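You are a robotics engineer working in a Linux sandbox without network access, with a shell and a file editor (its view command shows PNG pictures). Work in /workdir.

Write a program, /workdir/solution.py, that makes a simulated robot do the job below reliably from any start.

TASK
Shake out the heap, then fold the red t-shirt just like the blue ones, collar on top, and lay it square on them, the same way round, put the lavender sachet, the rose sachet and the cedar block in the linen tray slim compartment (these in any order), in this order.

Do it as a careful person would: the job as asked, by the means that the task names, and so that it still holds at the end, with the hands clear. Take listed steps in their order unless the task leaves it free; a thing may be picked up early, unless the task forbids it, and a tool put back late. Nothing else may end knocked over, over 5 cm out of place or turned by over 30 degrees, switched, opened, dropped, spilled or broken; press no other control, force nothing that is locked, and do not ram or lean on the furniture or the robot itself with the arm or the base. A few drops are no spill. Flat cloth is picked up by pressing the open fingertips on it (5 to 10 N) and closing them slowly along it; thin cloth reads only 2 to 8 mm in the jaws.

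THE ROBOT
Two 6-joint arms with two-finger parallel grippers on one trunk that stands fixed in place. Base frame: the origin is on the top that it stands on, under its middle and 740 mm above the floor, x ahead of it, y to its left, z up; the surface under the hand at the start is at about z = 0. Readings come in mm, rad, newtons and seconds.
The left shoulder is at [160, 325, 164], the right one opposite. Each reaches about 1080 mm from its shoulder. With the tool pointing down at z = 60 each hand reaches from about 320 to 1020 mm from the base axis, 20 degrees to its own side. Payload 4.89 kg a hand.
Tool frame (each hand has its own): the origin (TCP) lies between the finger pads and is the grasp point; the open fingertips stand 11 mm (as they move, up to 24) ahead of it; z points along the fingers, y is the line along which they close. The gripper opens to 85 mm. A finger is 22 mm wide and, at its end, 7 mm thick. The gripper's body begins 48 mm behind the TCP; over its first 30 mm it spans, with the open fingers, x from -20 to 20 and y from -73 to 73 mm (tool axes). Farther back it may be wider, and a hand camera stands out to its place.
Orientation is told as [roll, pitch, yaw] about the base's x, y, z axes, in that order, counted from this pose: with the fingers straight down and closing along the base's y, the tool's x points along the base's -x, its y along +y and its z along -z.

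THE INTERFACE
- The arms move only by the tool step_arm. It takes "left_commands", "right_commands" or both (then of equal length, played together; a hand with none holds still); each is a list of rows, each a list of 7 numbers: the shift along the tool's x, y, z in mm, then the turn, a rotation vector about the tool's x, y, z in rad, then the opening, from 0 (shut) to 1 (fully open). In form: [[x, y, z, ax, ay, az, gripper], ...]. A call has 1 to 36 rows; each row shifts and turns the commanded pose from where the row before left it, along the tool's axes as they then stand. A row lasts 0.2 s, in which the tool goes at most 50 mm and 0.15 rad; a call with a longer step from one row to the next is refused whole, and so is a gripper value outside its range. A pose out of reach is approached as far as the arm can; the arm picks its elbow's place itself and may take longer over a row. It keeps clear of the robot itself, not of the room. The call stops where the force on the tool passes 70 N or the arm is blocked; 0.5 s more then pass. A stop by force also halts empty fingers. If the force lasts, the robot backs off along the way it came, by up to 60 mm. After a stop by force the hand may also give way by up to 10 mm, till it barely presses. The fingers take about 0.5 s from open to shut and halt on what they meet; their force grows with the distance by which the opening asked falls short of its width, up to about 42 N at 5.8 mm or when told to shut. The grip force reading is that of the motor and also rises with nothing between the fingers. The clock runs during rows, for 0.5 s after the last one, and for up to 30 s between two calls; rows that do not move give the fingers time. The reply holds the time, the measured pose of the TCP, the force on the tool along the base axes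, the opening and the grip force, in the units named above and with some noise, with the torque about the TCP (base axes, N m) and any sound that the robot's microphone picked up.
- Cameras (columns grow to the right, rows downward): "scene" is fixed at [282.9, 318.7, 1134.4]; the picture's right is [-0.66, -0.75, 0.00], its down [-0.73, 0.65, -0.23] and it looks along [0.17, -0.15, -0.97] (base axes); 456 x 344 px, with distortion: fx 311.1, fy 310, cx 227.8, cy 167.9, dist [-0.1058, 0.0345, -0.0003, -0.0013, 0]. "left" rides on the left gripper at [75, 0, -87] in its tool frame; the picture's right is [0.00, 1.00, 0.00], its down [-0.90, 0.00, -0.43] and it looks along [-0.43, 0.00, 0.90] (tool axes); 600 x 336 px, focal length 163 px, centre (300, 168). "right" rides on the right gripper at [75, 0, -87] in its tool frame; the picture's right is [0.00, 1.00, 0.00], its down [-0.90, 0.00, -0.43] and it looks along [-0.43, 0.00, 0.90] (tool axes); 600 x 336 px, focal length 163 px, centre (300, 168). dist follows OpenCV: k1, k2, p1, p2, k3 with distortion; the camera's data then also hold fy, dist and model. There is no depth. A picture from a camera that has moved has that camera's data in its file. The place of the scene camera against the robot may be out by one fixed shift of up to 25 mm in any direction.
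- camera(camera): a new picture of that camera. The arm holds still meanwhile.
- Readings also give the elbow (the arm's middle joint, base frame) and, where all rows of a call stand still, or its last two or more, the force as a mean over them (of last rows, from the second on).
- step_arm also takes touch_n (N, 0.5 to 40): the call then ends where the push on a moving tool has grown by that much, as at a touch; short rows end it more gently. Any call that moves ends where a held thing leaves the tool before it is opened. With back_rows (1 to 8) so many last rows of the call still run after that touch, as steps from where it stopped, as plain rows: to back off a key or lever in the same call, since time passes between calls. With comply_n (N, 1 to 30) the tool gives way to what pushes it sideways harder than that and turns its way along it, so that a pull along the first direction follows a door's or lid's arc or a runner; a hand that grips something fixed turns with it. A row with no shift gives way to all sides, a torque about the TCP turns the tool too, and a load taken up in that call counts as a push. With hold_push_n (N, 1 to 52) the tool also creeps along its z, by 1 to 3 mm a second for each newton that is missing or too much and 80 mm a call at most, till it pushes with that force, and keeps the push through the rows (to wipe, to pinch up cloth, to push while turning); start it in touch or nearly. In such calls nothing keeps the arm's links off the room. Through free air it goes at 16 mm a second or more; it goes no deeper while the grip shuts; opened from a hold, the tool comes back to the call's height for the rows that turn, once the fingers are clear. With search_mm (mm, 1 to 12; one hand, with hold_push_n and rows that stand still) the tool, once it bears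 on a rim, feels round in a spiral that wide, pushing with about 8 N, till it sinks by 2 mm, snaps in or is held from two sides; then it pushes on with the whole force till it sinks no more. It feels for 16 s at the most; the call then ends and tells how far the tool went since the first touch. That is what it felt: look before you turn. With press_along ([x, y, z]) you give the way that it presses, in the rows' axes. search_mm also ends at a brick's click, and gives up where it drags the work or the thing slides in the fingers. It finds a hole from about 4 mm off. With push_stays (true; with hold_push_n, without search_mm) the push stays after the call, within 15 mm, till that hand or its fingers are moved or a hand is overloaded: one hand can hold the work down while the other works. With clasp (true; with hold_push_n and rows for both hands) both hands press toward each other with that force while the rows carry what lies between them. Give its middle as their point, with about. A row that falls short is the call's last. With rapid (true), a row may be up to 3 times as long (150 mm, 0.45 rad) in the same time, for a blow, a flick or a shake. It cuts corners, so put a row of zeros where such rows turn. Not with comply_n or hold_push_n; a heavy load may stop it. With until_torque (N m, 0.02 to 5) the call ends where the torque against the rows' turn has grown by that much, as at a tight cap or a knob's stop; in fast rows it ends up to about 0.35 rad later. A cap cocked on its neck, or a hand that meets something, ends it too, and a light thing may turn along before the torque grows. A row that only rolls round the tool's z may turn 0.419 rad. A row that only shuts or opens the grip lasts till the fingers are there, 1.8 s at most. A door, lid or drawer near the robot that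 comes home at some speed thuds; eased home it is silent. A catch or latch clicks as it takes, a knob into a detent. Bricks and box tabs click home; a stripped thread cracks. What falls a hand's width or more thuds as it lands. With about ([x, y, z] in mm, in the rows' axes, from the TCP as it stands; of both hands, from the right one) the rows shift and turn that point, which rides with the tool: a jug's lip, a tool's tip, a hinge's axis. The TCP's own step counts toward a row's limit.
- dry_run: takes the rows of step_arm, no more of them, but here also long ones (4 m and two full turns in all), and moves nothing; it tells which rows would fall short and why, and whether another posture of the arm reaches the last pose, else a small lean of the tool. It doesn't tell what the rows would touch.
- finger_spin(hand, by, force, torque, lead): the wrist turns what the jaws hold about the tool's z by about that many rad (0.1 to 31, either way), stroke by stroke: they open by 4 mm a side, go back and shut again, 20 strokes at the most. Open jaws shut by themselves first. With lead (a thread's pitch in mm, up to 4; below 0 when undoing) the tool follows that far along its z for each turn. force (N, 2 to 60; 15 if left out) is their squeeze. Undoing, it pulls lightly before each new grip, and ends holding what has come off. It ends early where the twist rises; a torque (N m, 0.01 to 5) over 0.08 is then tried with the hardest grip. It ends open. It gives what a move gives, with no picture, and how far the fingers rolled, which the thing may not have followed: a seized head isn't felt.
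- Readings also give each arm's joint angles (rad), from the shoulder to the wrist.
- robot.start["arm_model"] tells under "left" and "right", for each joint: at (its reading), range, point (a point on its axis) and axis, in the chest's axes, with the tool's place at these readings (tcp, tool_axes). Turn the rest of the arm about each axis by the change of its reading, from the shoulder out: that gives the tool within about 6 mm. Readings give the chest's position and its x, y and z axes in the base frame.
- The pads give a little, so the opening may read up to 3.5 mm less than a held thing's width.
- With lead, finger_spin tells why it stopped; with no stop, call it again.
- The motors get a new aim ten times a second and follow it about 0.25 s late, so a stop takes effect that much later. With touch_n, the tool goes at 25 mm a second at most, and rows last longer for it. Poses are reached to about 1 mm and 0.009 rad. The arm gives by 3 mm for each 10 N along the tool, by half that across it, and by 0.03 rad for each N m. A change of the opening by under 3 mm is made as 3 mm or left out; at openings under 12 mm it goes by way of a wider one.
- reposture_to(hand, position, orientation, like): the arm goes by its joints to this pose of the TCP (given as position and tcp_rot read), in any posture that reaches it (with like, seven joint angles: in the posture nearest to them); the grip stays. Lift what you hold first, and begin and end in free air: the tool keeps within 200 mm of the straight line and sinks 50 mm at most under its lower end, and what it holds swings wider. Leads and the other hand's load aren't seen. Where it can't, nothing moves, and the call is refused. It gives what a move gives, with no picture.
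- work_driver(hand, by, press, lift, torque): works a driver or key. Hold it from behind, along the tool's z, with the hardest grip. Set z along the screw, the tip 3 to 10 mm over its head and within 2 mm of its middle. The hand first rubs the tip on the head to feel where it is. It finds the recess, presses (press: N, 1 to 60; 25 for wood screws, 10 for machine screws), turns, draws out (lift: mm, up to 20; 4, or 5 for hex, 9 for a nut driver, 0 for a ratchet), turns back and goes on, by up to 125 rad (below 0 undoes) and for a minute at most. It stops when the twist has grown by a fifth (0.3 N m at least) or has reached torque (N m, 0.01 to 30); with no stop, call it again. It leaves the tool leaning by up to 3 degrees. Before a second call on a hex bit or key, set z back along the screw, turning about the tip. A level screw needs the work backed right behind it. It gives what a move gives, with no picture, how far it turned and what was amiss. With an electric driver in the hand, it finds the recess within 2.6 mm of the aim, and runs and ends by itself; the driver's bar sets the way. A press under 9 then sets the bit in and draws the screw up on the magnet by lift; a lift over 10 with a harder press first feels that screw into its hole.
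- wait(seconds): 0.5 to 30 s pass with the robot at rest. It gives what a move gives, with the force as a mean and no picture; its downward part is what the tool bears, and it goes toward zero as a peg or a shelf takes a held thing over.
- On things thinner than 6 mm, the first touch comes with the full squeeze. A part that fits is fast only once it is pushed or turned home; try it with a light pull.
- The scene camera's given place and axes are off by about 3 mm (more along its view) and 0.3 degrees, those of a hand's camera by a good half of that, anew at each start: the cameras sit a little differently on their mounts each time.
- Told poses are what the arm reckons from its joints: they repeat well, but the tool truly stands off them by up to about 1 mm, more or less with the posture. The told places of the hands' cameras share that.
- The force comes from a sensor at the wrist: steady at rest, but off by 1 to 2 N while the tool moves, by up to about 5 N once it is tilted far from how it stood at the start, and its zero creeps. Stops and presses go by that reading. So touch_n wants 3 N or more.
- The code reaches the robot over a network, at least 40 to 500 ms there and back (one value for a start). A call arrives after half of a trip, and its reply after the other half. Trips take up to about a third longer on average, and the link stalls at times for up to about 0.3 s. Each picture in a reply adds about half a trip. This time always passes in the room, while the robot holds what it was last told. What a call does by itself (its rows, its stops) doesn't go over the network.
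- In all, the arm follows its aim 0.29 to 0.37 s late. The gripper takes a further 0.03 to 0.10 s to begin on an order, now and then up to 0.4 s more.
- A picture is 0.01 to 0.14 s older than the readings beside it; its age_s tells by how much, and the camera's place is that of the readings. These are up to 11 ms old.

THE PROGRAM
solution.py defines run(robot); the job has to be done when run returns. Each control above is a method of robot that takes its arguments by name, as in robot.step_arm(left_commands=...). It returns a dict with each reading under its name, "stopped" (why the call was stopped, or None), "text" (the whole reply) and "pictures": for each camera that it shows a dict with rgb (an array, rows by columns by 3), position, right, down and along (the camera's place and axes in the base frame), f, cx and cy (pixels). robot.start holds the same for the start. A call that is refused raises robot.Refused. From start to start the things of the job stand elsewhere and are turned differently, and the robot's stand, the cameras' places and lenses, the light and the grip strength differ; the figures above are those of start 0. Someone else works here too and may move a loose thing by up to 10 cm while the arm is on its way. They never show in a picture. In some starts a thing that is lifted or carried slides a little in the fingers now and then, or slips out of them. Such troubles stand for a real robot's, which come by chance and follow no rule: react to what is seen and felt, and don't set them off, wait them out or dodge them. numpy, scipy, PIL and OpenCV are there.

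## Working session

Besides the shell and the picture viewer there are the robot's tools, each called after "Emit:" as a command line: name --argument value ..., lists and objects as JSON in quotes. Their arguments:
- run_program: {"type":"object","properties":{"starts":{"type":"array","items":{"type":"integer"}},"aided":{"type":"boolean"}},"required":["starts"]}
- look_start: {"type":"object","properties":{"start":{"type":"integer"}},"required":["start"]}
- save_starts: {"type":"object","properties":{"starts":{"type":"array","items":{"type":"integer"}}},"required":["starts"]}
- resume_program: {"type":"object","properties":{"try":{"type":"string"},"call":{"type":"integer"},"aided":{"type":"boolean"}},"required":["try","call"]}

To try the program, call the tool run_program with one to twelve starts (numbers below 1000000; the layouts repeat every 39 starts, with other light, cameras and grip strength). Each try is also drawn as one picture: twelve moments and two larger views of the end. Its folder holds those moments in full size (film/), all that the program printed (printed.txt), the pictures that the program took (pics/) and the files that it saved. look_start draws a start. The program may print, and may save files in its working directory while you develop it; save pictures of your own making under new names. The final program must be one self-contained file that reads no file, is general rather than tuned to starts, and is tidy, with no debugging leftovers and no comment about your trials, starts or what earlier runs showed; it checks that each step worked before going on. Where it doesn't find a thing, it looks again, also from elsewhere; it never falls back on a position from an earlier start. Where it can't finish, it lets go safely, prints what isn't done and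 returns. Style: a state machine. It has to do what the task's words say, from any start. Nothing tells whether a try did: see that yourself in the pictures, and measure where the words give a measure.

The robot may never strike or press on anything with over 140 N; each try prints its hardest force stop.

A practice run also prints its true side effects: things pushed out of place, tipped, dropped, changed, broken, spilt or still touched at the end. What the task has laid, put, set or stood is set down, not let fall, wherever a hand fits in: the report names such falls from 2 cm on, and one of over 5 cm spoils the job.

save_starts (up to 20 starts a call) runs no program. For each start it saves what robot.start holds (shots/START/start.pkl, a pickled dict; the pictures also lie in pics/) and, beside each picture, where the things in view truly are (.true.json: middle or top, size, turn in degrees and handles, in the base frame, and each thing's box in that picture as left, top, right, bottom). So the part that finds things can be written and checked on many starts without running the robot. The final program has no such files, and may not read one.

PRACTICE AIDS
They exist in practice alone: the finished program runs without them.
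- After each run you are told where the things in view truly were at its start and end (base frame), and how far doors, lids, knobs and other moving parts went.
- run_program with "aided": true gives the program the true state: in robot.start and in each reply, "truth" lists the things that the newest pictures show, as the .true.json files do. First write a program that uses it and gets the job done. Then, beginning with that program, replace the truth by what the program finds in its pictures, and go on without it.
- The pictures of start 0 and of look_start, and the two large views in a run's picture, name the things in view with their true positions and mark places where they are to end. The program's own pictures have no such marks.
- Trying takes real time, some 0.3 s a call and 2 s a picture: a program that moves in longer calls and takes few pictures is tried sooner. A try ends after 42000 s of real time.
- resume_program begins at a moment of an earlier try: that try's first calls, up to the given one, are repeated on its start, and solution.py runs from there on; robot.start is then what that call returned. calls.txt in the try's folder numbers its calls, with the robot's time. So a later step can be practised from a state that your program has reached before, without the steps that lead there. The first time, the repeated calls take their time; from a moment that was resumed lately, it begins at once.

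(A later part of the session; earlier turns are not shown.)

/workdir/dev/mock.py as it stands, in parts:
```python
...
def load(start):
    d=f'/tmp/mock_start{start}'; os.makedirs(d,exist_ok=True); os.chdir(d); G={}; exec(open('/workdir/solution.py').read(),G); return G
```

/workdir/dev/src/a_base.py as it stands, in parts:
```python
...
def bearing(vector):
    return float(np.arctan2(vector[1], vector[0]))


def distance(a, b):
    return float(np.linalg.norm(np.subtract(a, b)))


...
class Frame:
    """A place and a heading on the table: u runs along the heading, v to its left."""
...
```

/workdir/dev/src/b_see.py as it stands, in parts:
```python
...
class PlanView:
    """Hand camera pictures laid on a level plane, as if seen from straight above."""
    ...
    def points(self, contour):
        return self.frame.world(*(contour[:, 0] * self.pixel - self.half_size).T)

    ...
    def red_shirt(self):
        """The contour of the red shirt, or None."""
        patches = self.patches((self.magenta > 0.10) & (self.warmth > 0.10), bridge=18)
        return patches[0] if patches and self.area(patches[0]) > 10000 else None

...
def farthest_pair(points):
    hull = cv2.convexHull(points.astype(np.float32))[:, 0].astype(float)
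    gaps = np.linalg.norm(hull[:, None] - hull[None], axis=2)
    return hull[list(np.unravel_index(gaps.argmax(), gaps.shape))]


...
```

```bash
cd /workdir && cat dev/lib.py dev/geo.py dev/e6.py dev/mock.py dev/m5.py dev/mk.sh dev/stages.py dev/tsee.py dev/see.py; ls runs; ls runs/008_start30 runs/009_start23
```

```text
import numpy as np, cv2, pickle, time, os
from scipy.spatial.transform import Rotation as Rot
DOWN=np.diag([-1.,1.,-1.])
def rot_of(rpy): return Rot.from_euler('xyz',rpy).as_matrix()@DOWN
def ori(yaw=0,pitch=0,roll=0): return rot_of([roll,pitch,yaw])
H=('left','right')
class Bot:
    def __init__(s,robot):
        s.r=robot; s.last=robot.start; s.n=0
        s.grip={h:float(np.clip(robot.start[h+'_grip_width']/85,0,1)) if robot.start[h+'_grip_width']>12 else 0. for h in H}
    def pos(s,h): return np.array(s.last[h+'_position'],float)
    def rot(s,h): return rot_of(s.last[h+'_tcp_rot'])
    def force(s,h): return np.array(s.last[h+'_force'],float)
    def width(s,h): return s.last[h+'_grip_width']
    def rows(s,h,poses):
        p,R=s.pos(h),s.rot(h); out=[]
        for q,Q,g in poses:
            out.append([*map(float,R.T@(q-p)),*map(float,Rot.from_matrix(R.T@Q).as_rotvec()),float(g)])
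            p,R=q,Q
        return out
    def play(s,paths,**kw):
        n=max(len(v) for v in paths.values())
        for i in range(0,n,36):
            a={}
            for h,v in paths.items():
                v=v+[v[-1]]*(n-len(v))
                a[h+'_commands']=s.rows(h,v[i:i+36]); s.grip[h]=v[min(i+35,n-1)][2]
            s.last=s.r.step_arm(**a,**kw)
            if s.last['stopped']: print('STOP',s.last['stopped']); break
        return s.last
    def path(s,ways,step=45,turn=.135,gstep=1):
        """ways: list of {hand:(pos,rot,grip[,step])}"""
        hs=[h for h in H if any(h in w for w in ways)]
        cur={h:(s.pos(h),s.rot(h),s.grip[h]) for h in hs}; out={h:[] for h in hs}
        for w in ways:
            n=w.get('n',1); tg={}; st=w.get('step',step)
            for h in hs:
                t=list(w.get(h,()))+[None]*3
                p,R,g=cur[h]
                q=p if t[0] is None else np.array(t[0],float); Q=R if t[1] is None else t[1]; G=g if t[2] is None else t[2]
                rv=Rot.from_matrix(R.T@Q).as_rotvec(); tg[h]=(q,Q,G,rv)
                n=max(n,int(np.ceil(np.linalg.norm(q-p)/st)),int(np.ceil(np.linalg.norm(rv)/turn)))
            for h in hs:
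                p,R,g=cur[h]; q,Q,G,rv=tg[h]
                for k in range(1,n+1):
                    f=k/n; out[h].append((p+(q-p)*f,R@Rot.from_rotvec(rv*f).as_matrix(),g+(G-g)*f))
                cur[h]=(q,Q,G)
        return out
    def go(s,*ways,step=45,turn=.135,**kw): return s.play(s.path(ways,step,turn),**kw)
    def cam(s,c,name=None):
        r=s.r.camera(camera=c); p=r['pictures'][c]
        if name:
            pickle.dump({'pic':p,'truth':r.get('truth'),'state':{k:v for k,v in s.last.items() if k not in('pictures','text')}},open(f'{name}_{c}.pkl','wb'))
        s.truth=r.get('truth')
        return p
    def show(s,tag=''):
        print(tag,'t=%.1f'%s.last['time'],*[f"{h[0]}: {np.round(s.pos(h)).tolist()} F{s.last[h+'_force']} w{s.width(h)} gf{s.last[h+'_grasp_force']}" for h in H],s.last['stopped'])
def thing(truth,name):
    if isinstance(truth,dict): truth=truth['things']
    return [t for t in truth if t['name']==name][0]
def red(b):
    t=thing(b.last['truth'],'red t-shirt'); print('   RED',t['centre'],t['own_corners'],'neck',t['neck'],t['lies_open'],t['top_z'], 'real %.0f'%(time.time()-T0)); return t
T0=time.time()
def sid(): return int(os.getcwd().split('start')[-1].split('_')[0])
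def unit(v): v=np.asarray(v,float); return v/np.linalg.norm(v)
def tip(w): return float(np.interp(w,[0,34,60,85],[24,23,19,11]))
def P(xy,z): return np.array([xy[0],xy[1],z],float)
def wrap(a,c=0,per=np.pi): return (a-c+per/2)%per-per/2+c
def tilted(yaw,tilt=0,toward=0):
    """tool yawed, then fingers leaned by tilt toward the horizontal bearing 'toward'"""
    return Rot.from_rotvec(tilt*np.array([np.sin(toward),-np.cos(toward),0])).as_matrix()@ori(yaw)
def margin(h,p,R):
    s=1 if h=='left' else -1; z=R[:,2]; W=np.asarray(p,float)-242*z-[60,420*s,164]
    r=np.hypot(W[0],W[1]); th=np.arctan2(W[1],W[0])+s*np.arcsin(min(1,134/r))
    e=np.array([np.cos(th),np.sin(th),0]); n=np.array([-e[1],e[0],0]); a=unit(np.cross(z,n))
    V=W-100*a
    return 817-np.hypot(V@e,V[2])
LOG=None
def log(*a):
    global LOG
    if LOG is None: LOG=open('log.txt','w')
    print(*a,file=LOG,flush=True)
import numpy as np,cv2
def project(pic,P):
    P=np.asarray(P,float);d=P-np.asarray(pic['position'])
    z=d@np.asarray(pic['along']);x=d@np.asarray(pic['right'])/z;y=d@np.asarray(pic['down'])/z
    if 'dist' in pic:
        k1,k2,p1,p2,k3=pic['dist'];r2=x*x+y*y;k=1+r2*(k1+r2*(k2+r2*k3))
        x,y=x*k+2*p1*x*y+p2*(r2+2*x*x),y*k+p1*(r2+2*y*y)+2*p2*x*y
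    return np.stack([pic['f']*x+pic['cx'],pic.get('fy',pic['f'])*y+pic['cy']],-1),z
def top(pic,x0=0,x1=1100,y0=-1200,y1=900,res=2,z=0):
    xs=np.arange(x1,x0,-res);ys=np.arange(y1,y0,-res)
    X,Y=np.meshgrid(xs,ys,indexing='ij')
    uv,d=project(pic,np.stack([X,Y,np.full_like(X,z)],-1))
    uv[d<1]=-100
    return cv2.remap(pic['rgb'],uv[...,0].astype('f4')-.5,uv[...,1].astype('f4')-.5,cv2.INTER_CUBIC)
SIDE={'left':1,'right':-1}
def perp(e): return np.array([-e[1],e[0]])
def ang(v): return float(np.arctan2(v[1],v[0]))
def run(robot):
    b=Bot(robot); T=robot.start['truth']
    pile=[t for t in T if t['name']=='folded blue t-shirt' and t['centre'][2]>30][0]
    def dry(tg):
        a={h+'_commands':b.rows(h,[(np.array(p,float),R,.4) for p,R in v]) for h,v in tg.items()}
        r=robot.dry_run(**a); return r['text'].replace('\n',' | ').replace(' hand would fall short','').replace('(1 is at the shoulder)','')[:260]
    def short(tag):
        log(tag,'t',b.last['time'],[l for l in b.last['text'].split('\n') if 'reach' in l or 'stop' in l])
    b.go({'left':([480,300,450],ori(0),1),'right':([410,-100,450],ori(0),1)}); short('survey')
    for h in H: b.cam(h,'survey')
    a=np.radians(pile['yaw']-90); E=np.array([np.cos(a),np.sin(a)]); N=perp(E); M=np.array(pile['centre'][:2])
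    t=thing(T,'red t-shirt'); oc=np.array(t['own_corners'])[2:,:2]; u=unit(oc[1]-oc[0])
    opts=[(0,0)] if sid()%39!=3 else [(0,0),(np.pi/2,0),(-np.pi/2,0),(np.pi,0),(np.pi/2,.3),(-np.pi/2,.3),(np.pi/2,.5),(-np.pi/2,.5),(0,.25),(0,.5)]
    for dy,tl in opts:
        y=ang(-u)-np.pi/2; R=tilted(wrap(y+dy,0,2*np.pi),tl,ang(np.array([60,420])-oc[0]))
        if len(opts)==1: log('heap',dry({h:[(P(oc[i],200),R),(P(oc[i],26),R)] for i,h in enumerate(H)}))
        else:
            log('heap',round(dy,1),tl,dry({'left':[([400,330,250],R),(P(oc[0],200),R),(P(oc[0],26),R)]}))
    if len(opts)>1:
        for y in (0,np.pi/2,-np.pi/2): log('right',y,dry({'left':[([500,500,300],ori(0))]*3,'right':[([400,100,250],ori(y)),(P(oc[0],200),ori(y)),(P(oc[0],26),ori(y))]}))
    q=M+E*40
    b.go({'left':(P(q-N*55,290),ori(a-np.pi/2),1),'right':([450,-250,350],ori(np.pi/2))}); short('tray'); b.cam('left','tray')
    q=M+E*290
    b.go({'left':(P(q+E*20,220),ori(a),1)}); short('items'); b.cam('left','items')
    for k,nm in enumerate(('lavender sachet','rose sachet','cedar block')):
        it=[x for x in b.truth if x['name']==nm]
        if not it: log('unseen',nm); continue
        y=wrap(np.radians(it[0]['yaw']),0,np.pi/2)
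        b.go({'left':(P(it[0]['centre'],120),ori(y),1)}); short(nm); b.cam('left','item%d'%k)
    b.go({'left':(P(M+E*178,250),ori(a),1)}); b.cam('left','slot')
    b.go({'left':([520,-100,310],ori(-np.pi/2),0),'right':([520,-230,310],ori(np.pi/2),0)}); short('lift')
    pts=[(-135,320),(-20,190),(100,115)]; need=0
    for uu,z in pts:
        for tl in np.arange(0,.9,.05):
            R=tilted(a+np.pi/2,tl,a+np.pi/2)
            if margin('right',P(M+E*uu-N*65,z-24)-24*R[:,2],R)>15: need=max(need,tl); break
    R=tilted(a+np.pi/2,need,a+np.pi/2); log('tilt',need)
    for uu,z in pts:
        b.go({'left':(P(M+E*uu+N*65,z),ori(a-np.pi/2)),'right':(P(M+E*uu-N*65,z-24)-24*R[:,2],R)}); short('carry')
    log(b.last['text'])
import sys,os,pickle,json,numpy as np,cv2,tempfile
from scipy.spatial.transform import Rotation as Rot
DOWN=np.diag([-1.,1.,-1.])
class Mock:
    class Refused(Exception): pass
    def __init__(s,start,scene):
        s.start=pickle.load(open(f'/workdir/shots/{start}/start.pkl','rb')); s.scene=scene
        s.T=json.load(open(f'/workdir/shots/{start}/pics/000_scene.true.json'))['things']; s.start['truth']=s.T
        s.p={h:np.array(s.start[h+'_position']) for h in('left','right')}; s.R={h:DOWN.copy() for h in s.p}; s.g={h:1 for h in s.p}; s.t=0; s.ncam=0; s.trace=[]
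    def reply(s,**k):
        d=dict(stopped=None,text='',time=s.t,pictures={},truth=s.scene(s)[1],**k)
        for h in s.p: d.update({h+'_position':s.p[h].tolist(),h+'_tcp_rot':Rot.from_matrix(s.R[h]@DOWN).as_euler('xyz').tolist(),h+'_force':[0,0,0],h+'_grip_width':max(4,s.g[h]*85),h+'_grasp_force':0})
        return d
    def step_arm(s,left_commands=None,right_commands=None,rapid=False,touch_n=None,**k):
        if left_commands and right_commands: assert len(left_commands)==len(right_commands)
        for h,rows in(('left',left_commands),('right',right_commands)):
            if not rows: continue
            assert 1<=len(rows)<=36; json.dumps(rows)
            for r in rows:
                assert np.linalg.norm(r[:3])<=(150 if rapid else 50) and np.linalg.norm(r[3:6])<=(.45 if rapid else .15) and 0<=r[6]<=1,r
                if touch_n and s.p['left'][1]-s.p['right'][1]>400: break
                s.p[h]=s.p[h]+s.R[h]@r[:3]; s.R[h]=s.R[h]@Rot.from_rotvec(r[3:6]).as_matrix(); s.g[h]=r[6]; s.trace.append((h,s.p[h],s.R[h],s.t))
        s.t+=.8+.2*len(left_commands or right_commands); return s.reply()
    def wait(s,seconds): s.t+=seconds; return s.reply()
    def camera(s,camera):
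        if camera=='scene': return dict(s.reply(),pictures=s.start['pictures'])
        s.ncam+=1; R=s.R[camera]; pos=s.p[camera]+R@[75,0,-87]; r,d,a=R@[0,1,0],R@[-.903,0,-.4298],R@[-.4298,0,.903]
        im=np.full((336,600,3),(190,140,80),'u1')
        for poly,z,col in s.scene(s)[0]:
            q=np.c_[poly,np.full(len(poly),z)]-pos; uv=np.c_[q@r/(q@a)*163+299.5,q@d/(q@a)*163+167.5]
            if (q@a).min()>10: cv2.fillPoly(im,[np.round(uv*16).astype('i4')],col,shift=4)
        return dict(s.reply(),pictures={camera:dict(rgb=im,position=pos,right=r,down=d,along=a,f=163.,cx=300.,cy=168.)})
def load(start):
    d=f'/tmp/mock_start{start}'; os.makedirs(d,exist_ok=True); os.chdir(d); G={}; exec(open('/workdir/solution.py').read(),G); return G
import sys;sys.path.insert(0,'/workdir/dev');from mock import *
half=np.array([(0,160),(260,160),(250,200),(330,240),(410,150),(430,60),(415,0)],float);flat=np.vstack([half,half[::-1]*[1,-1]])
rect=lambda a,b,c,d:np.array([(a,c),(b,c),(b,d),(a,d)],float)
for st in (7,8,10,0,1,2,3,13,17,20,26,30):
    G=load(st);V=G['VAR'][st]
    seq=['heap','A']+(['up','flat'] if V['U']==3 else ['flat'])+['s1','s2','half','half']
    def scene(m):
        T=[dict(t) for t in m.T];t=T[0];k=seq[max(0,m.ncam-1)//2];tr=[q for q in T if q['name']=='linen tray'][0];yc=min(-120,tr['centre'][1]-420);o=np.array([335,yc]);sg=1
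        if k=='heap': return [(np.array([(-88,98),(-100,-30),(95,-72),(80,30)])+t['centre'][:2],5,(170,70,70))],T
        if k=='up': o=np.array([768,yc]);sg=-1
        if k=='A': o=np.array([490,yc])
        p={'A':rect(0,280,-160,160),'s1':np.vstack([half,[(420,-94),(0,-94)]]),'s2':rect(0,430,-94,94),'half':rect(-10,219,-94,94)}.get(k,flat)*sg+o
        t.update(own_corners=[[*(o+[0,160]),0],[*(o-[0,160]),0]]*2,centre=[*p.mean(0),0],lies_open=.9)
        return [(p,5,(170,70,70))],T
    m=Mock(st,scene);G['run'](m)
    w=min(m.trace,key=lambda q:G['margin'](*q[:3]));print(st,round(m.t),round(G['margin'](*w[:3])),w[0],w[1].round(),round(w[3]),open('log.txt').read().split('\n')[-3][:80])
#!/bin/bash
cat /workdir/dev/lib.py /workdir/dev/geo.py "$@" > /workdir/solution.py
import sys,cv2,numpy as np,os,glob
# usage: stages.py run 'starts' 'stages' [scale]
run=sys.argv[1]; sts=sys.argv[2].split(','); names=sys.argv[3].split(','); sc=float(sys.argv[4]) if len(sys.argv)>4 else 1
rows=[]
for s in sts:
    row=[]
    for n in names:
        f=f'/workdir/runs/{run}_start{s}/{n}.png'; t=np.zeros((280,280,3),'u1')
        if os.path.exists(f):
            im=cv2.imread(f); g=im.astype('f4'); k=((g[...,2]-2*g[...,1]+g[...,0])/(g.sum(2)+30)>.12).astype('u1')
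            k=cv2.morphologyEx(k,cv2.MORPH_CLOSE,np.ones((9,9)))
            nl,lab,st,ce=cv2.connectedComponentsWithStats(k)
            if nl>1:
                i=1+st[1:,4].argmax(); cx=st[i,0]+st[i,2]//2; cy=st[i,1]+st[i,3]//2
                t=cv2.copyMakeBorder(im,140,140,140,140,0)[cy:cy+280,cx:cx+280].copy()
        t=cv2.resize(t,None,fx=sc,fy=sc,interpolation=cv2.INTER_CUBIC)
        cv2.putText(t,f'{s} {n}',(3,12),0,.45,(255,255,255),1); row.append(t)
    rows.append(np.hstack(row))
cv2.imwrite('/workdir/dev/v.png',np.vstack(rows))
import sys,pickle,glob,json,numpy as np,cv2
exec(open('/workdir/dev/src/a_base.py').read()+open('/workdir/dev/src/b_see.py').read())
def tr(T,n): 
    q=[t for t in T if t['name']==n and (n!='folded blue t-shirt' or t['centre'][2]>30)]; return q[0] if q else None
r1=lambda *a:[round(float(x),1) for x in a]
for d in sorted(glob.glob('/workdir/runs/009_*')):
    L=lambda n:pickle.load(open(f'{d}/{n}.pkl','rb')); s=int(d.split('start')[1])
    T=json.load(open(f'/workdir/shots/{s}/pics/000_scene.true.json'))['things']+L('tray_left')['truth']+L('items_left')['truth']
    p=tr(T,'folded blue t-shirt'); F=Frame(p['centre'],np.radians(p['yaw']-90)); out=[s]
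    for pics,fr,hs,px in(([L('survey_left')['pic'],L('survey_right')['pic']],Frame((600,100)),(520,800),3),([L('tray_left')['pic']],F,(200,200),1.5)):
        o=find_pile(PlanView(pics,fr,hs,38,px))
        out.append(o and r1(*F.local(o.frame.origin),np.degrees(nearest_turn(o.frame.angle-F.angle,0,2*np.pi)),o.length,o.width(),neckline_depth(o),neckline_depth(Outline(o.points,o.frame.moved(turn=np.pi)))))
    c=tr(T,'linen tray slim compartment'); C=Frame(c['top'],np.radians(c['yaw']-90))
    for n in('tray_left','slot_left'):
        f=find_slot([L(n)['pic']],o.frame.moved(171)); out.append(f and r1(*C.local(f.origin),np.degrees(nearest_turn(f.angle-C.angle,0,2*np.pi))))
    print(*out)
    for n in('tray','slot','items','item0','item1','item2'):
        try: pic=L(n+'_left')['pic']
        except FileNotFoundError: continue
        fo=find_small_things(pic,C.world(100,0)); out=[]
        for k,t in fo.items():
            q=tr(T,k); out.append(k[:3]+str([round(x) for x in(*(t.frame.origin-q['centre'][:2]),np.degrees(nearest_turn(t.frame.angle-np.radians(q['yaw']),0)))]).replace(' ',''))
        print(' |',n,*out,end='')
    print()
RES=2.
GX=np.arange(1100,60,-RES); GY=np.arange(900,-760,-RES)
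GRID=np.stack(np.meshgrid(GX,GY,indexing='ij'),-1).astype('f4')
FINGERS=np.array([(217,183),(251,183),(251,222),(243,266),(357,266),(351,218),(351,183),(384,183),(418,234),(474,234),(578,336),(27,336),(131,234),(186,234)])
def to_xy(c): c=np.asarray(c,float); return np.stack([GX[0]-c[...,1]*RES,GY[0]-c[...,0]*RES],-1)
def to_px(p): p=np.asarray(p,float); return np.stack([(GY[0]-p[...,1])/RES,(GX[0]-p[...,0])/RES],-1)
def rectify(pic,z):
    pos,r,d,a=(np.asarray(pic[k],float) for k in('position','right','down','along'))
    K=np.array([[pic['f'],0,pic['cx']-.5],[0,pic['f'],pic['cy']-.5],[0,0,1]])
    M=K@np.array([r,d,a])@np.array([[0,-RES,GX[0]-pos[0]],[-RES,0,GY[0]-pos[1]],[0,0,z-pos[2]]])
    size=(len(GY),len(GX)); fl=cv2.WARP_INVERSE_MAP
    im=cv2.warpPerspective(pic['rgb'],M,size,flags=fl|cv2.INTER_CUBIC)
    ok=np.ones(pic['rgb'].shape[:2],'u1'); cv2.fillPoly(ok,[FINGERS],0); ok[:2]=0
    ok=cv2.warpPerspective(ok,M,size,flags=fl|cv2.INTER_NEAREST)>0
    rel=GRID-pos[:2].astype('f4'); ok&=rel@a[:2].astype('f4')+(z-pos[2])*a[2]>20
    slant=np.hypot(rel[...,0],rel[...,1])/(pos[2]-z)
    return im,np.where(ok&(slant<1.6),slant,np.inf)
def mosaic(pics,z):
    out,best=rectify(pics[0],z)
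    for p in pics[1:]:
        im,s=rectify(p,z); k=s<best; out[k]=im[k]; best=np.minimum(best,s)
    out[~np.isfinite(best)]=0
    return out,np.isfinite(best)
def redness(im):
    f=cv2.GaussianBlur(im.astype('f4'),(0,0),.8);r,g,b=f[...,0],f[...,1],f[...,2]
    return (r-2*g+b)/(r+g+b+30),(r-b)/(r+g+b+30)
def outline(im):
    k,s=redness(im); m=((k>.10)&(s>.1)).astype('u1')
    m=cv2.morphologyEx(m,cv2.MORPH_OPEN,np.ones((2,2),'u1'),anchor=(0,0)) if 0 else m
    m=cv2.morphologyEx(m,cv2.MORPH_CLOSE,cv2.getStructuringElement(cv2.MORPH_ELLIPSE,(9,9)))
    cs,_=cv2.findContours(m,cv2.RETR_EXTERNAL,cv2.CHAIN_APPROX_NONE)
    if not cs: return np.zeros((1,2))
    return to_xy(max(cs,key=cv2.contourArea)[:,0])
002_start1
004_start0
005_start0
005_start1
006_start0
006_start1
006_start12
006_start16
006_start2
006_start3
006_start4
006_start5
006_start6
006_start7
006_start8
006_start9
007_start0
007_start1
007_start2
008_start0
008_start1
008_start10
008_start13
008_start17
008_start2
008_start20
008_start26
008_start3
008_start30
008_start7
008_start8
009_start14
009_start15
009_start19
009_start20
009_start23
009_start24
009_start3
009_start30
009_start33
009_start37
009_start6
009_start8
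runs/008_start30:
0heap.png
0heap_left.pkl
0heap_right.pkl
1sleeve.png
1sleeve_left.pkl
1sleeve_right.pkl
2hem.png
2hem_left.pkl
2hem_right.pkl
4side.png
4side_left.pkl
4side_right.pkl
5side.png
5side_left.pkl
5side_right.pkl
6half.png
6half_left.pkl
6half_right.pkl
7air_scene.pkl
8pile.png
8pile_left.pkl
8pile_right.pkl
calls.txt
film
film.png
log.txt
pics
printed.txt
solution.py

runs/009_start23:
calls.txt
film
film.png
item0_left.pkl
item1_left.pkl
item2_left.pkl
items_left.pkl
log.txt
pics
printed.txt
slot_left.pkl
solution.py
survey_left.pkl
survey_right.pkl
tray_left.pkl
```

```bash
cd /workdir && cat runs/008_start30/log.txt | cut -c1-260
```

```text
{'U': 2, 'w': 34, 'ins': 13, 'slide': 0, 'sh': 140, 'up': 'ext', 'C': 'fold2', 'rg': 1}
yc -162.19334444650536
look 0heap t=3.5 R12 l[231,27,330] F[0,0,0] w85.1 g0.1 r[230,-193,329] F[1,0,0] w85.1 g0.1 
      oc [[310,-77,1],[238,-87,1],[179,14,1],[288,-159,1]] n [147,-63,5] 0.21 111.0
seen t=3.5 R18 l[231,27,330] F[0,0,0] w85.1 g0.1 r[230,-193,329] F[1,0,0] w85.1 g0.1 
      oc [[310,-77,1],[238,-87,1],[179,14,1],[288,-159,1]] n [147,-63,5] 0.21 111.0
ends [176.  30.] [ 302. -178.]
above t=8.6 R88 l[188,12,32] F[0,0,0] w34.4 g0.1 r[292,-161,32] F[0,0,1] w33.6 g0.1 
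      oc [[310,-77,1],[238,-87,1],[180,13,1],[288,-159,1]] n [147,-63,5] 0.21 107.0
pinched t=11.7 R391 l[189,11,27] F[0,0,8] w2.1 g28.0 r[292,-160,29] F[-1,2,8] w2.1 g31.7 
      oc [[310,-77,1],[238,-87,1],[181,5,0],[294,-169,1]] n [146,-64,5] 0.21 106.0
regrip t=13.1 R518 l[188,12,36] F[0,0,0] w2.1 g32.0 r[292,-161,39] F[0,0,0] w3.2 g7.5 
      oc [[310,-77,1],[238,-87,1],[181,6,7],[294,-171,1]] n [146,-64,5] 0.22 106.0
lifted t=16.4 R821 l[363,-61,499] F[0,0,0] w2.1 g31.5 r[362,-263,500] F[0,0,-1] w2.9 g7.1 
      oc [[391,-235,216],[358,-116,252],[356,-62,468],[404,-286,412]] n [312,-144,301] 0.18 483.0
stretched t=21.9 R1221 l[360,49,500] F[0,-2,0] w2.1 g31.7 r[360,-373,500] F[0,3,0] w3.2 g7.4 stopped in row 3 (left hand): the force on the tool changed by as much as was asked; the commanded pose now lies on the row's line, as far along as the tool got
      oc [[378,-348,215],[376,-57,199],[354,44,471],[386,-410,410]] n [367,-169,375] 0.16 488.0
shaken t=23.9 R1328 l[320,41,500] F[0,-1,0] w2.1 g31.6 r[321,-366,500] F[0,2,0] w2.9 g6.6 
      oc [[321,-355,211],[298,-59,190],[314,37,469],[361,-375,402]] n [322,-171,361] 0.15 484.0
laid t=27.8 R1655 l[762,40,34] F[0,-1,0] w2.1 g32.6 r[759,-363,31] F[0,1,0] w2.9 g7.3 
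      oc [[536,-331,3],[502,-59,2],[756,35,6],[726,-403,2]] n [658,-164,6] 0.62 35.0
look 1sleeve t=32.4 R1776 l[598,-51,360] F[0,0,0] w85.1 g0.0 r[599,-272,360] F[1,0,0] w85.1 g0.0 
      oc [[537,-334,4],[503,-58,2],[749,32,10],[726,-404,1]] n [657,-165,6] 0.63 33.0
seen t=32.4 R1781 l[598,-51,360] F[0,0,0] w85.1 g0.0 r[599,-272,360] F[1,0,0] w85.1 g0.0 
      oc [[537,-334,4],[503,-58,2],[749,32,10],[726,-404,1]] n [657,-165,6] 0.63 33.0
frame [ 520. -196.] 0.123 278
above t=35.4 R1817 l[517,-75,33] F[0,1,0] w34.0 g0.1 r[547,-314,32] F[0,0,0] w34.4 g0.0 
      oc [[538,-332,6],[503,-58,2],[749,32,10],[726,-404,1]] n [657,-165,6] 0.63 33.0
pinched t=38.8 R2130 l[518,-76,26] F[1,1,7] w2.9 g31.9 r[548,-314,27] F[1,2,8] w2.9 g31.7 
      oc [[544,-332,1],[509,-56,3],[740,33,10],[720,-405,1]] n [646,-164,6] 0.6 32.0
regrip t=40.2 R2262 l[517,-75,35] F[0,0,0] w3.6 g5.2 r[547,-314,36] F[0,0,0] w3.2 g11.4 
      oc [[542,-332,8],[512,-56,13],[739,34,10],[720,-405,1]] n [644,-164,6] 0.6 32.0
lifted t=43.4 R2470 l[359,-39,500] F[0,0,-1] w3.6 g4.8 r[360,-282,501] F[0,1,-1] w3.2 g11.4 
      oc [[347,-300,472],[357,-19,479],[321,16,159],[325,-333,137]] n [306,-166,86] 0.15 492.0
shaken t=45.2 R2561 l[320,-42,499] F[0,0,0] w3.6 g4.8 r[321,-282,500] F[0,1,0] w3.2 g11.2 
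      oc [[307,-301,470],[318,-23,478],[289,-6,156],[298,-315,136]] n [384,-171,86] 0.18 492.0
laid t=51.5 R2774 l[340,-43,34] F[0,1,0] w3.2 g3.5 r[337,-282,32] F[1,1,1] w3.2 g10.1 
      oc [[336,-304,9],[334,-24,12],[624,-7,9],[652,-314,1]] n [725,-169,2] 0.86 26.0
look 2hem t=55.1 R2842 l[550,-53,360] F[0,0,0] w84.7 g0.1 r[551,-272,361] F[0,1,0] w85.1 g0.1 
      oc [[332,-306,11],[326,-22,3],[624,-7,9],[652,-314,1]] n [725,-169,2] 0.88 26.0
seen t=55.1 R2846 l[550,-53,360] F[0,0,0] w84.7 g0.1 r[551,-272,361] F[0,1,0] w85.1 g0.1 
      oc [[332,-306,11],[326,-22,3],[624,-7,9],[652,-314,1]] n [725,-169,2] 0.88 26.0
frame [ 329. -164.] 0.021 284
L 411.9784915497753
side [ 39.44190296 168.87076802] [344.86670665 199.3287602 ] 94
above t=59.2 R2873 l[374,-318,30] F[0,0,0] w34.0 g0.2 r[679,-344,32] F[0,1,0] w34.4 g0.0 
      oc [[333,-306,11],[326,-22,3],[624,-7,9],[652,-314,1]] n [725,-169,2] 0.88 26.0
pinched t=67.2 R3324 l[374,-318,26] F[1,1,7] w3.2 g31.8 r[679,-343,27] F[1,2,7] w6.1 g4.5 
      oc [[335,-317,11],[325,-32,2],[623,-8,9],[654,-322,1]] n [730,-175,2] 0.88 25.0
regrip t=68.6 R3367 l[373,-318,35] F[0,0,0] w3.6 g8.9 r[679,-344,36] F[0,1,0] w3.2 g22.6 
      oc [[334,-316,17],[325,-32,2],[624,-8,9],[650,-320,1]] n [731,-177,2] 0.88 29.0
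folded t=71.4 R3444 l[370,-203,38] F[0,0,0] w3.6 g9.2 r[674,-163,38] F[0,1,1] w3.2 g22.4 
      oc [[327,-205,21],[325,-32,2],[624,-8,9],[667,-190,20]] n [731,-176,2] 0.65 35.0
look 4side t=76.1 R3488 l[549,-52,300] F[0,0,0] w85.1 g0.1 r[550,-273,300] F[0,1,0] w84.7 g0.1 
      oc [[323,-202,23],[325,-32,2],[624,-8,9],[663,-202,19]] n [731,-176,2] 0.65 35.0
seen t=76.1 R3491 l[549,-52,300] F[0,0,0] w85.1 g0.1 r[550,-273,300] F[0,1,0] w84.7 g0.1 
      oc [[323,-202,23],[325,-32,2],[624,-8,9],[663,-202,19]] n [731,-176,2] 0.65 35.0
side [ 37.94927828 139.229495  ] [284.9504992 184.0223166] 97.0275654524607
above t=80.2 R3508 l[365,-38,32] F[0,0,0] w34.0 g0.1 r[608,13,32] F[0,0,1] w33.6 g0.1 
      oc [[323,-202,23],[325,-32,2],[624,-8,1],[663,-202,19]] n [731,-176,2] 0.65 35.0
pinched t=84.8 R3674 l[364,-39,26] F[0,0,7] w3.2 g31.5 r[609,12,28] F[0,-1,7] w3.6 g28.7 
      oc [[318,-187,22],[331,-20,2],[623,3,0],[661,-191,19]] n [730,-167,2] 0.64 35.0
regrip t=86.1 R3751 l[364,-39,36] F[0,0,0] w4.0 g10.5 r[608,12,36] F[0,0,0] w3.6 g31.8 
      oc [[318,-186,22],[331,-17,13],[622,2,2],[661,-191,19]] n [730,-167,2] 0.65 35.0
folded t=88.9 R3876 l[365,-88,38] F[0,0,1] w4.0 g10.7 r[613,-128,38] F[0,0,1] w3.6 g31.3 
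      oc [[317,-186,22],[335,-65,28],[624,-107,15],[661,-191,19]] n [730,-167,2] 0.52 34.0
look 5side t=93.6 R3940 l[549,-52,301] F[0,0,0] w84.7 g0.1 r[550,-273,299] F[0,1,0] w84.7 g0.1 
      oc [[318,-186,22],[332,-66,39],[624,-103,15],[661,-192,19]] n [730,-167,2] 0.52 40.0
seen t=93.6 R3945 l[549,-52,301] F[0,0,0] w84.7 g0.1 r[550,-273,299] F[0,1,0] w84.7 g0.1 
      oc [[318,-186,22],[332,-66,39],[624,-103,15],[661,-192,19]] n [730,-167,2] 0.52 40.0
strip -81.76344502798545 108.72925872446217 410.09158865926463
above t=96.5 R3963 l[707,-72,36] F[0,0,0] w34.0 g0.0 r[724,-212,37] F[1,0,0] w34.4 g0.0 
      oc [[318,-186,22],[332,-66,39],[624,-103,15],[661,-192,19]] n [730,-167,2] 0.52 40.0
pinched t=102.1 R4166 l[707,-74,28] F[-1,1,8] w2.5 g28.0 r[724,-211,28] F[-1,0,7] w2.1 g22.3 
      oc [[328,-185,22],[339,-75,41],[637,-103,15],[673,-192,19]] n [742,-169,2] 0.51 41.0
regrip t=103.5 R4206 l[706,-73,36] F[0,0,0] w4.0 g4.1 r[723,-212,37] F[0,0,0] w2.1 g31.7 
      oc [[328,-185,22],[340,-74,41],[637,-102,15],[673,-191,20]] n [741,-168,4] 0.51 41.0
halved t=107.8 R4376 l[322,-83,50] F[0,0,1] w4.0 g3.4 r[311,-219,48] F[0,1,0] w2.1 g31.8 
      oc [[339,-183,16],[341,-83,10],[362,-91,23],[419,-240,15]] n [328,-176,39] 0.25 60.0
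look 6half t=110.8 R4458 l[440,-51,250] F[0,0,0] w84.7 g0.0 r[440,-273,249] F[0,1,0] w85.1 g0.0 
      oc [[340,-183,15],[344,-83,14],[366,-91,25],[420,-239,15]] n [281,-170,6] 0.28 40.0
seen t=110.8 R4461 l[440,-51,250] F[0,0,0] w84.7 g0.0 r[440,-273,249] F[0,1,0] w85.1 g0.0 
      oc [[340,-183,15],[344,-83,14],[366,-91,25],[420,-239,15]] n [281,-170,6] 0.28 40.0
packet [-58.21236231 -81.31284135] [179.50923917 110.51759206]
above t=113.7 R4480 l[489,-81,42] F[0,0,1] w47.7 g0.1 r[491,-211,42] F[0,0,0] w48.1 g0.1 
      oc [[340,-183,16],[344,-83,14],[367,-91,24],[420,-239,14]] n [282,-170,5] 0.28 38.0
pinched t=122.3 R4921 l[489,-82,32] F[0,0,9] w4.4 g31.8 r[490,-211,32] F[-1,1,9] w8.4 g15.9 
      oc [[355,-186,15],[356,-82,16],[382,-90,22],[435,-239,13]] n [303,-173,2] 0.25 33.0
regrip t=123.7 R5003 l[488,-81,40] F[0,0,0] w4.0 g31.9 r[491,-211,40] F[0,1,0] w8.0 g13.5 
      oc [[355,-186,15],[355,-83,15],[380,-91,23],[435,-240,13]] n [301,-174,3] 0.25 36.0
lifted t=125.9 R5084 l[341,-84,310] F[0,0,0] w4.0 g32.2 r[343,-214,309] F[1,1,0] w7.6 g13.4 
      oc [[350,-178,120],[341,-79,114],[337,-89,159],[338,-238,200]] n [308,-178,88] 0.11 303.0
placed t=132.3 R5366 l[477,309,85] F[-1,0,2] w4.0 g31.8 r[468,180,86] F[-1,1,1] w8.0 g13.3 
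      oc [[319,231,60],[346,315,72],[366,299,71],[377,169,57]] n [281,228,54] 0.26 89.0
look 8pile t=135.4 R5440 l[373,321,260] F[0,0,0] w85.1 g0.1 r[373,101,259] F[0,0,0] w84.7 g0.1 
      oc [[317,232,58],[341,315,72],[362,298,71],[376,170,57]] n [277,227,52] 0.27 85.0
seen t=135.4 R5446 l[373,321,260] F[0,0,0] w85.1 g0.1 r[373,101,259] F[0,0,0] w84.7 g0.1 
      oc [[317,232,58],[341,315,72],[362,298,71],[376,170,57]] n [277,227,52] 0.27 85.0
onpile [-110.32520793 -104.91154786] [122.96526688  89.46662801]
[{'name': 'red t-shirt', 'centre': [388.0, 242.0, 62.0], 'corners': [[265.0, 164.0, 63.0], [477.0, 152.0, 62.0], [490.0, 324.0, 59.0], [296.0, 329.0, 74.0]], 'top_z': 85.0, 'own_corners': [[317.0, 232.0, 58.0], [341.0, 315.0, 72.0], [362.0, 298.0, 71.0], [376.
```

```bash
cd /workdir && python3 dev/stages.py 008 13,17,20,30 1sleeve,2hem,4side,5side,6half,8pile 1.15
```

```text
(no output)
```

View /workdir/dev/v.png

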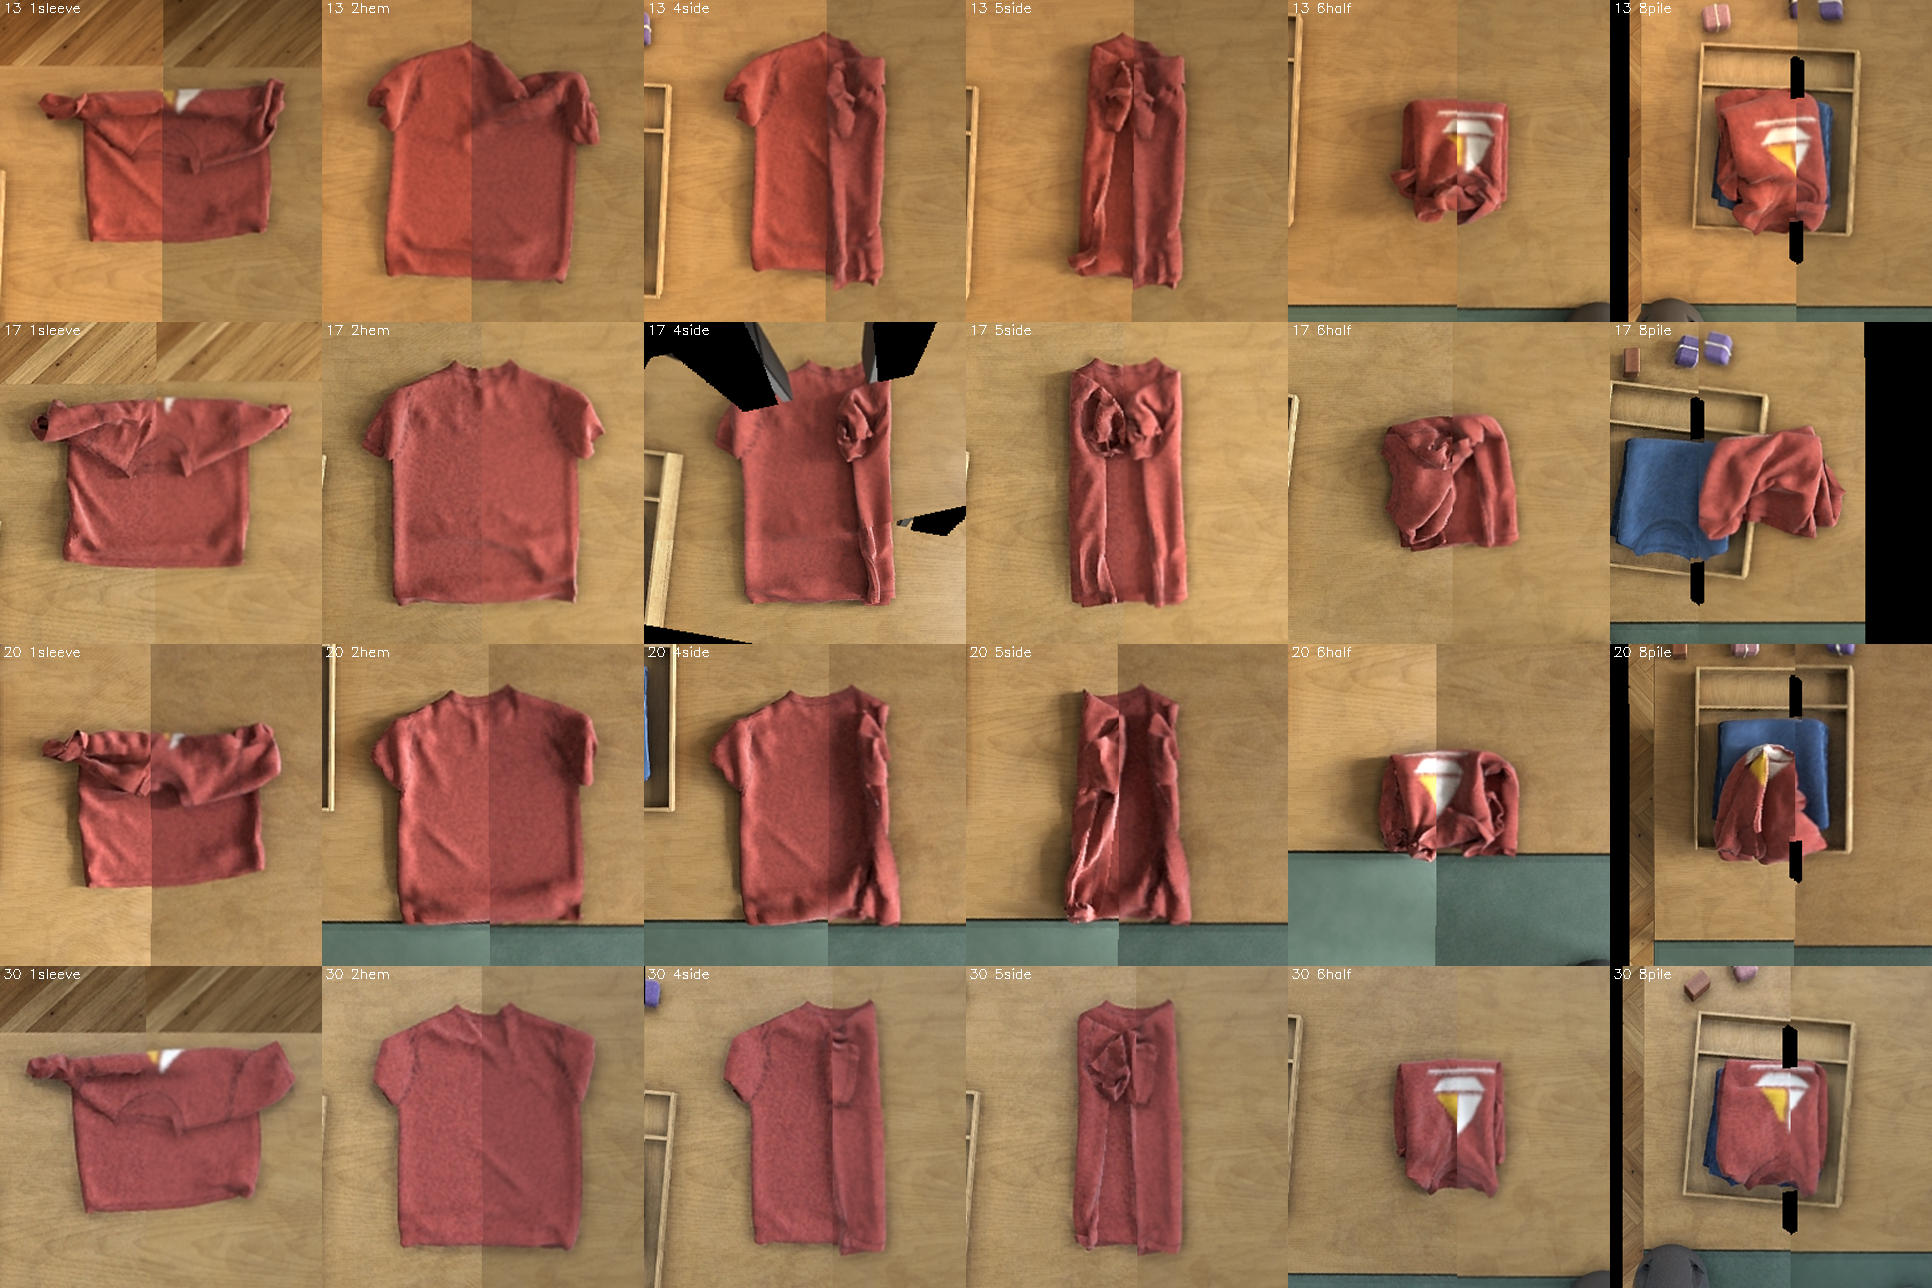

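```bash
cd /workdir && cat > dev/t1.py <<'EOF'
import sys,pickle,glob,json,numpy as np,cv2
exec(open('/workdir/dev/src/a_base.py').read()+open('/workdir/dev/src/b_see.py').read())
tiles=[]
for s in (13,17,20,30,3,2):
    d=f'/workdir/runs/008_start{s}'
    P=[pickle.load(open(f'{d}/0heap_{h}.pkl','rb')) for h in HANDS]
    t=[q for q in P[1]['truth'] if q['name']=='red t-shirt'][0]
    v=PlanView([p['pic'] for p in P],Frame(t['centre']),(300,300),5)
    pts=v.points(v.red_shirt()); a,b=sorted(farthest_pair(pts),key=lambda p:.3*p[0]-p[1])
    F=Frame((a+b)/2,bearing(b-a)); print(s,a,b,round(distance(a,b)),round(np.degrees(F.angle)))
    v=PlanView([p['pic'] for p in P],F,(160,130),5,.5)
    im=v.rgb.clip(0,255).astype('u1')[::-1,:,::-1].copy()
    for k in range(-120,121,20): cv2.line(im,(int((k+160)*2),258),(int((k+160)*2),262),(255,255,255),1)
    tiles.append(im)
cv2.imwrite('/workdir/dev/v.png',np.vstack([np.hstack(tiles[:3]),np.hstack(tiles[3:])]))
EOF
python3 dev/t1.py
python3 - <<'EOF'
import json,numpy as np
for s in range(39):
    T=json.load(open(f'/workdir/shots/{s}/pics/000_scene.true.json'))['things']
    t=[q for q in T if q['name']=='red t-shirt']
    if not t: print(s,None); continue
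    oc=np.array(t[0]['own_corners'])[2:,:2]; d=oc[1]-oc[0]
    print(s,oc.astype(int).tolist(),int(np.degrees(np.arctan2(d[1],d[0]))),int(np.linalg.norm(oc[0]-[60,420])),int(np.linalg.norm(oc[1]-[60,-420])),end=' | ')
EOF
```

```text
13 [264.  80.] [ 336. -154.] 245 -73
17 [284.  26.] [ 438. -168.] 248 -52
20 [379.  20.] [ 541. -160.] 242 -48
30 [175.  29.] [ 301. -179.] 243 -59
3 [190. 353.] [386. 209.] 243 -36
2 [316. 136.] [478. -46.] 244 -48
0 [[236, 63], [387, -76]] -42 398 474 | 1 [[250, -28], [414, -150]] -36 486 445 | 2 [[320, 122], [461, -27]] -46 395 561 | 3 [[197, 341], [364, 223]] -35 158 711 | 4 [[246, 153], [357, -18]] -57 325 499 | 5 [[361, 202], [463, 25]] -60 371 600 | 6 [[357, 85], [477, -80]] -53 447 538 | 7 [[219, -3], [336, -170]] -54 451 372 | 8 [[288, 23], [382, -159]] -62 457 414 | 9 [[278, 19], [415, -134]] -48 456 455 | 10 [[229, -18], [305, -208]] -68 469 323 | 11 [[245, 28], [412, -90]] -35 433 482 | 12 [[307, 166], [372, -28]] -71 354 501 | 13 [[261, 65], [326, -129]] -71 407 394 | 14 [[345, 253], [502, 122]] -39 330 699 | 15 [[231, -44], [399, -161]] -34 494 426 | 16 [[349, 81], [468, -85]] -54 445 527 | 17 [[287, 11], [416, -148]] -50 467 448 | 18 [[262, 1], [363, -177]] -60 465 388 | 19 [[198, 53], [282, -133]] -65 392 362 | 20 [[381, 4], [522, -145]] -46 525 537 | 21 [[326, 75], [387, -120]] -72 435 443 | 22 [[235, -22], [338, -199]] -59 475 355 | 23 [[432, 132], [588, 0]] -40 470 674 | 24 [[379, 106], [431, -91]] -75 447 495 | 25 [[224, -55], [376, -192]] -42 502 389 | 26 [[255, 25], [276, -178]] -84 440 324 | 27 [[330, 68], [408, -121]] -67 443 458 | 28 [[407, -22], [453, -221]] -76 561 440 | 29 [[367, 110], [511, -35]] -45 436 592 | 30 [[179, 14], [288, -159]] -57 423 346 | 31 [[293, 159], [397, -17]] -59 349 525 | 32 [[226, -16], [359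, -171]] -49 466 389 | 33 [[333, 157], [454, -8]] -53 379 570 | 34 [[236, -19], [396, -146]] -38 472 433 | 35 [[260, 91], [366, -84]] -58 385 454 | 36 [[293, 111], [371, -78]] -67 387 462 | 37 [[363, 209], [490, 48]] -51 369 635 | 38 [[370, 130], [460, -54]] -63 424 542 | 
```

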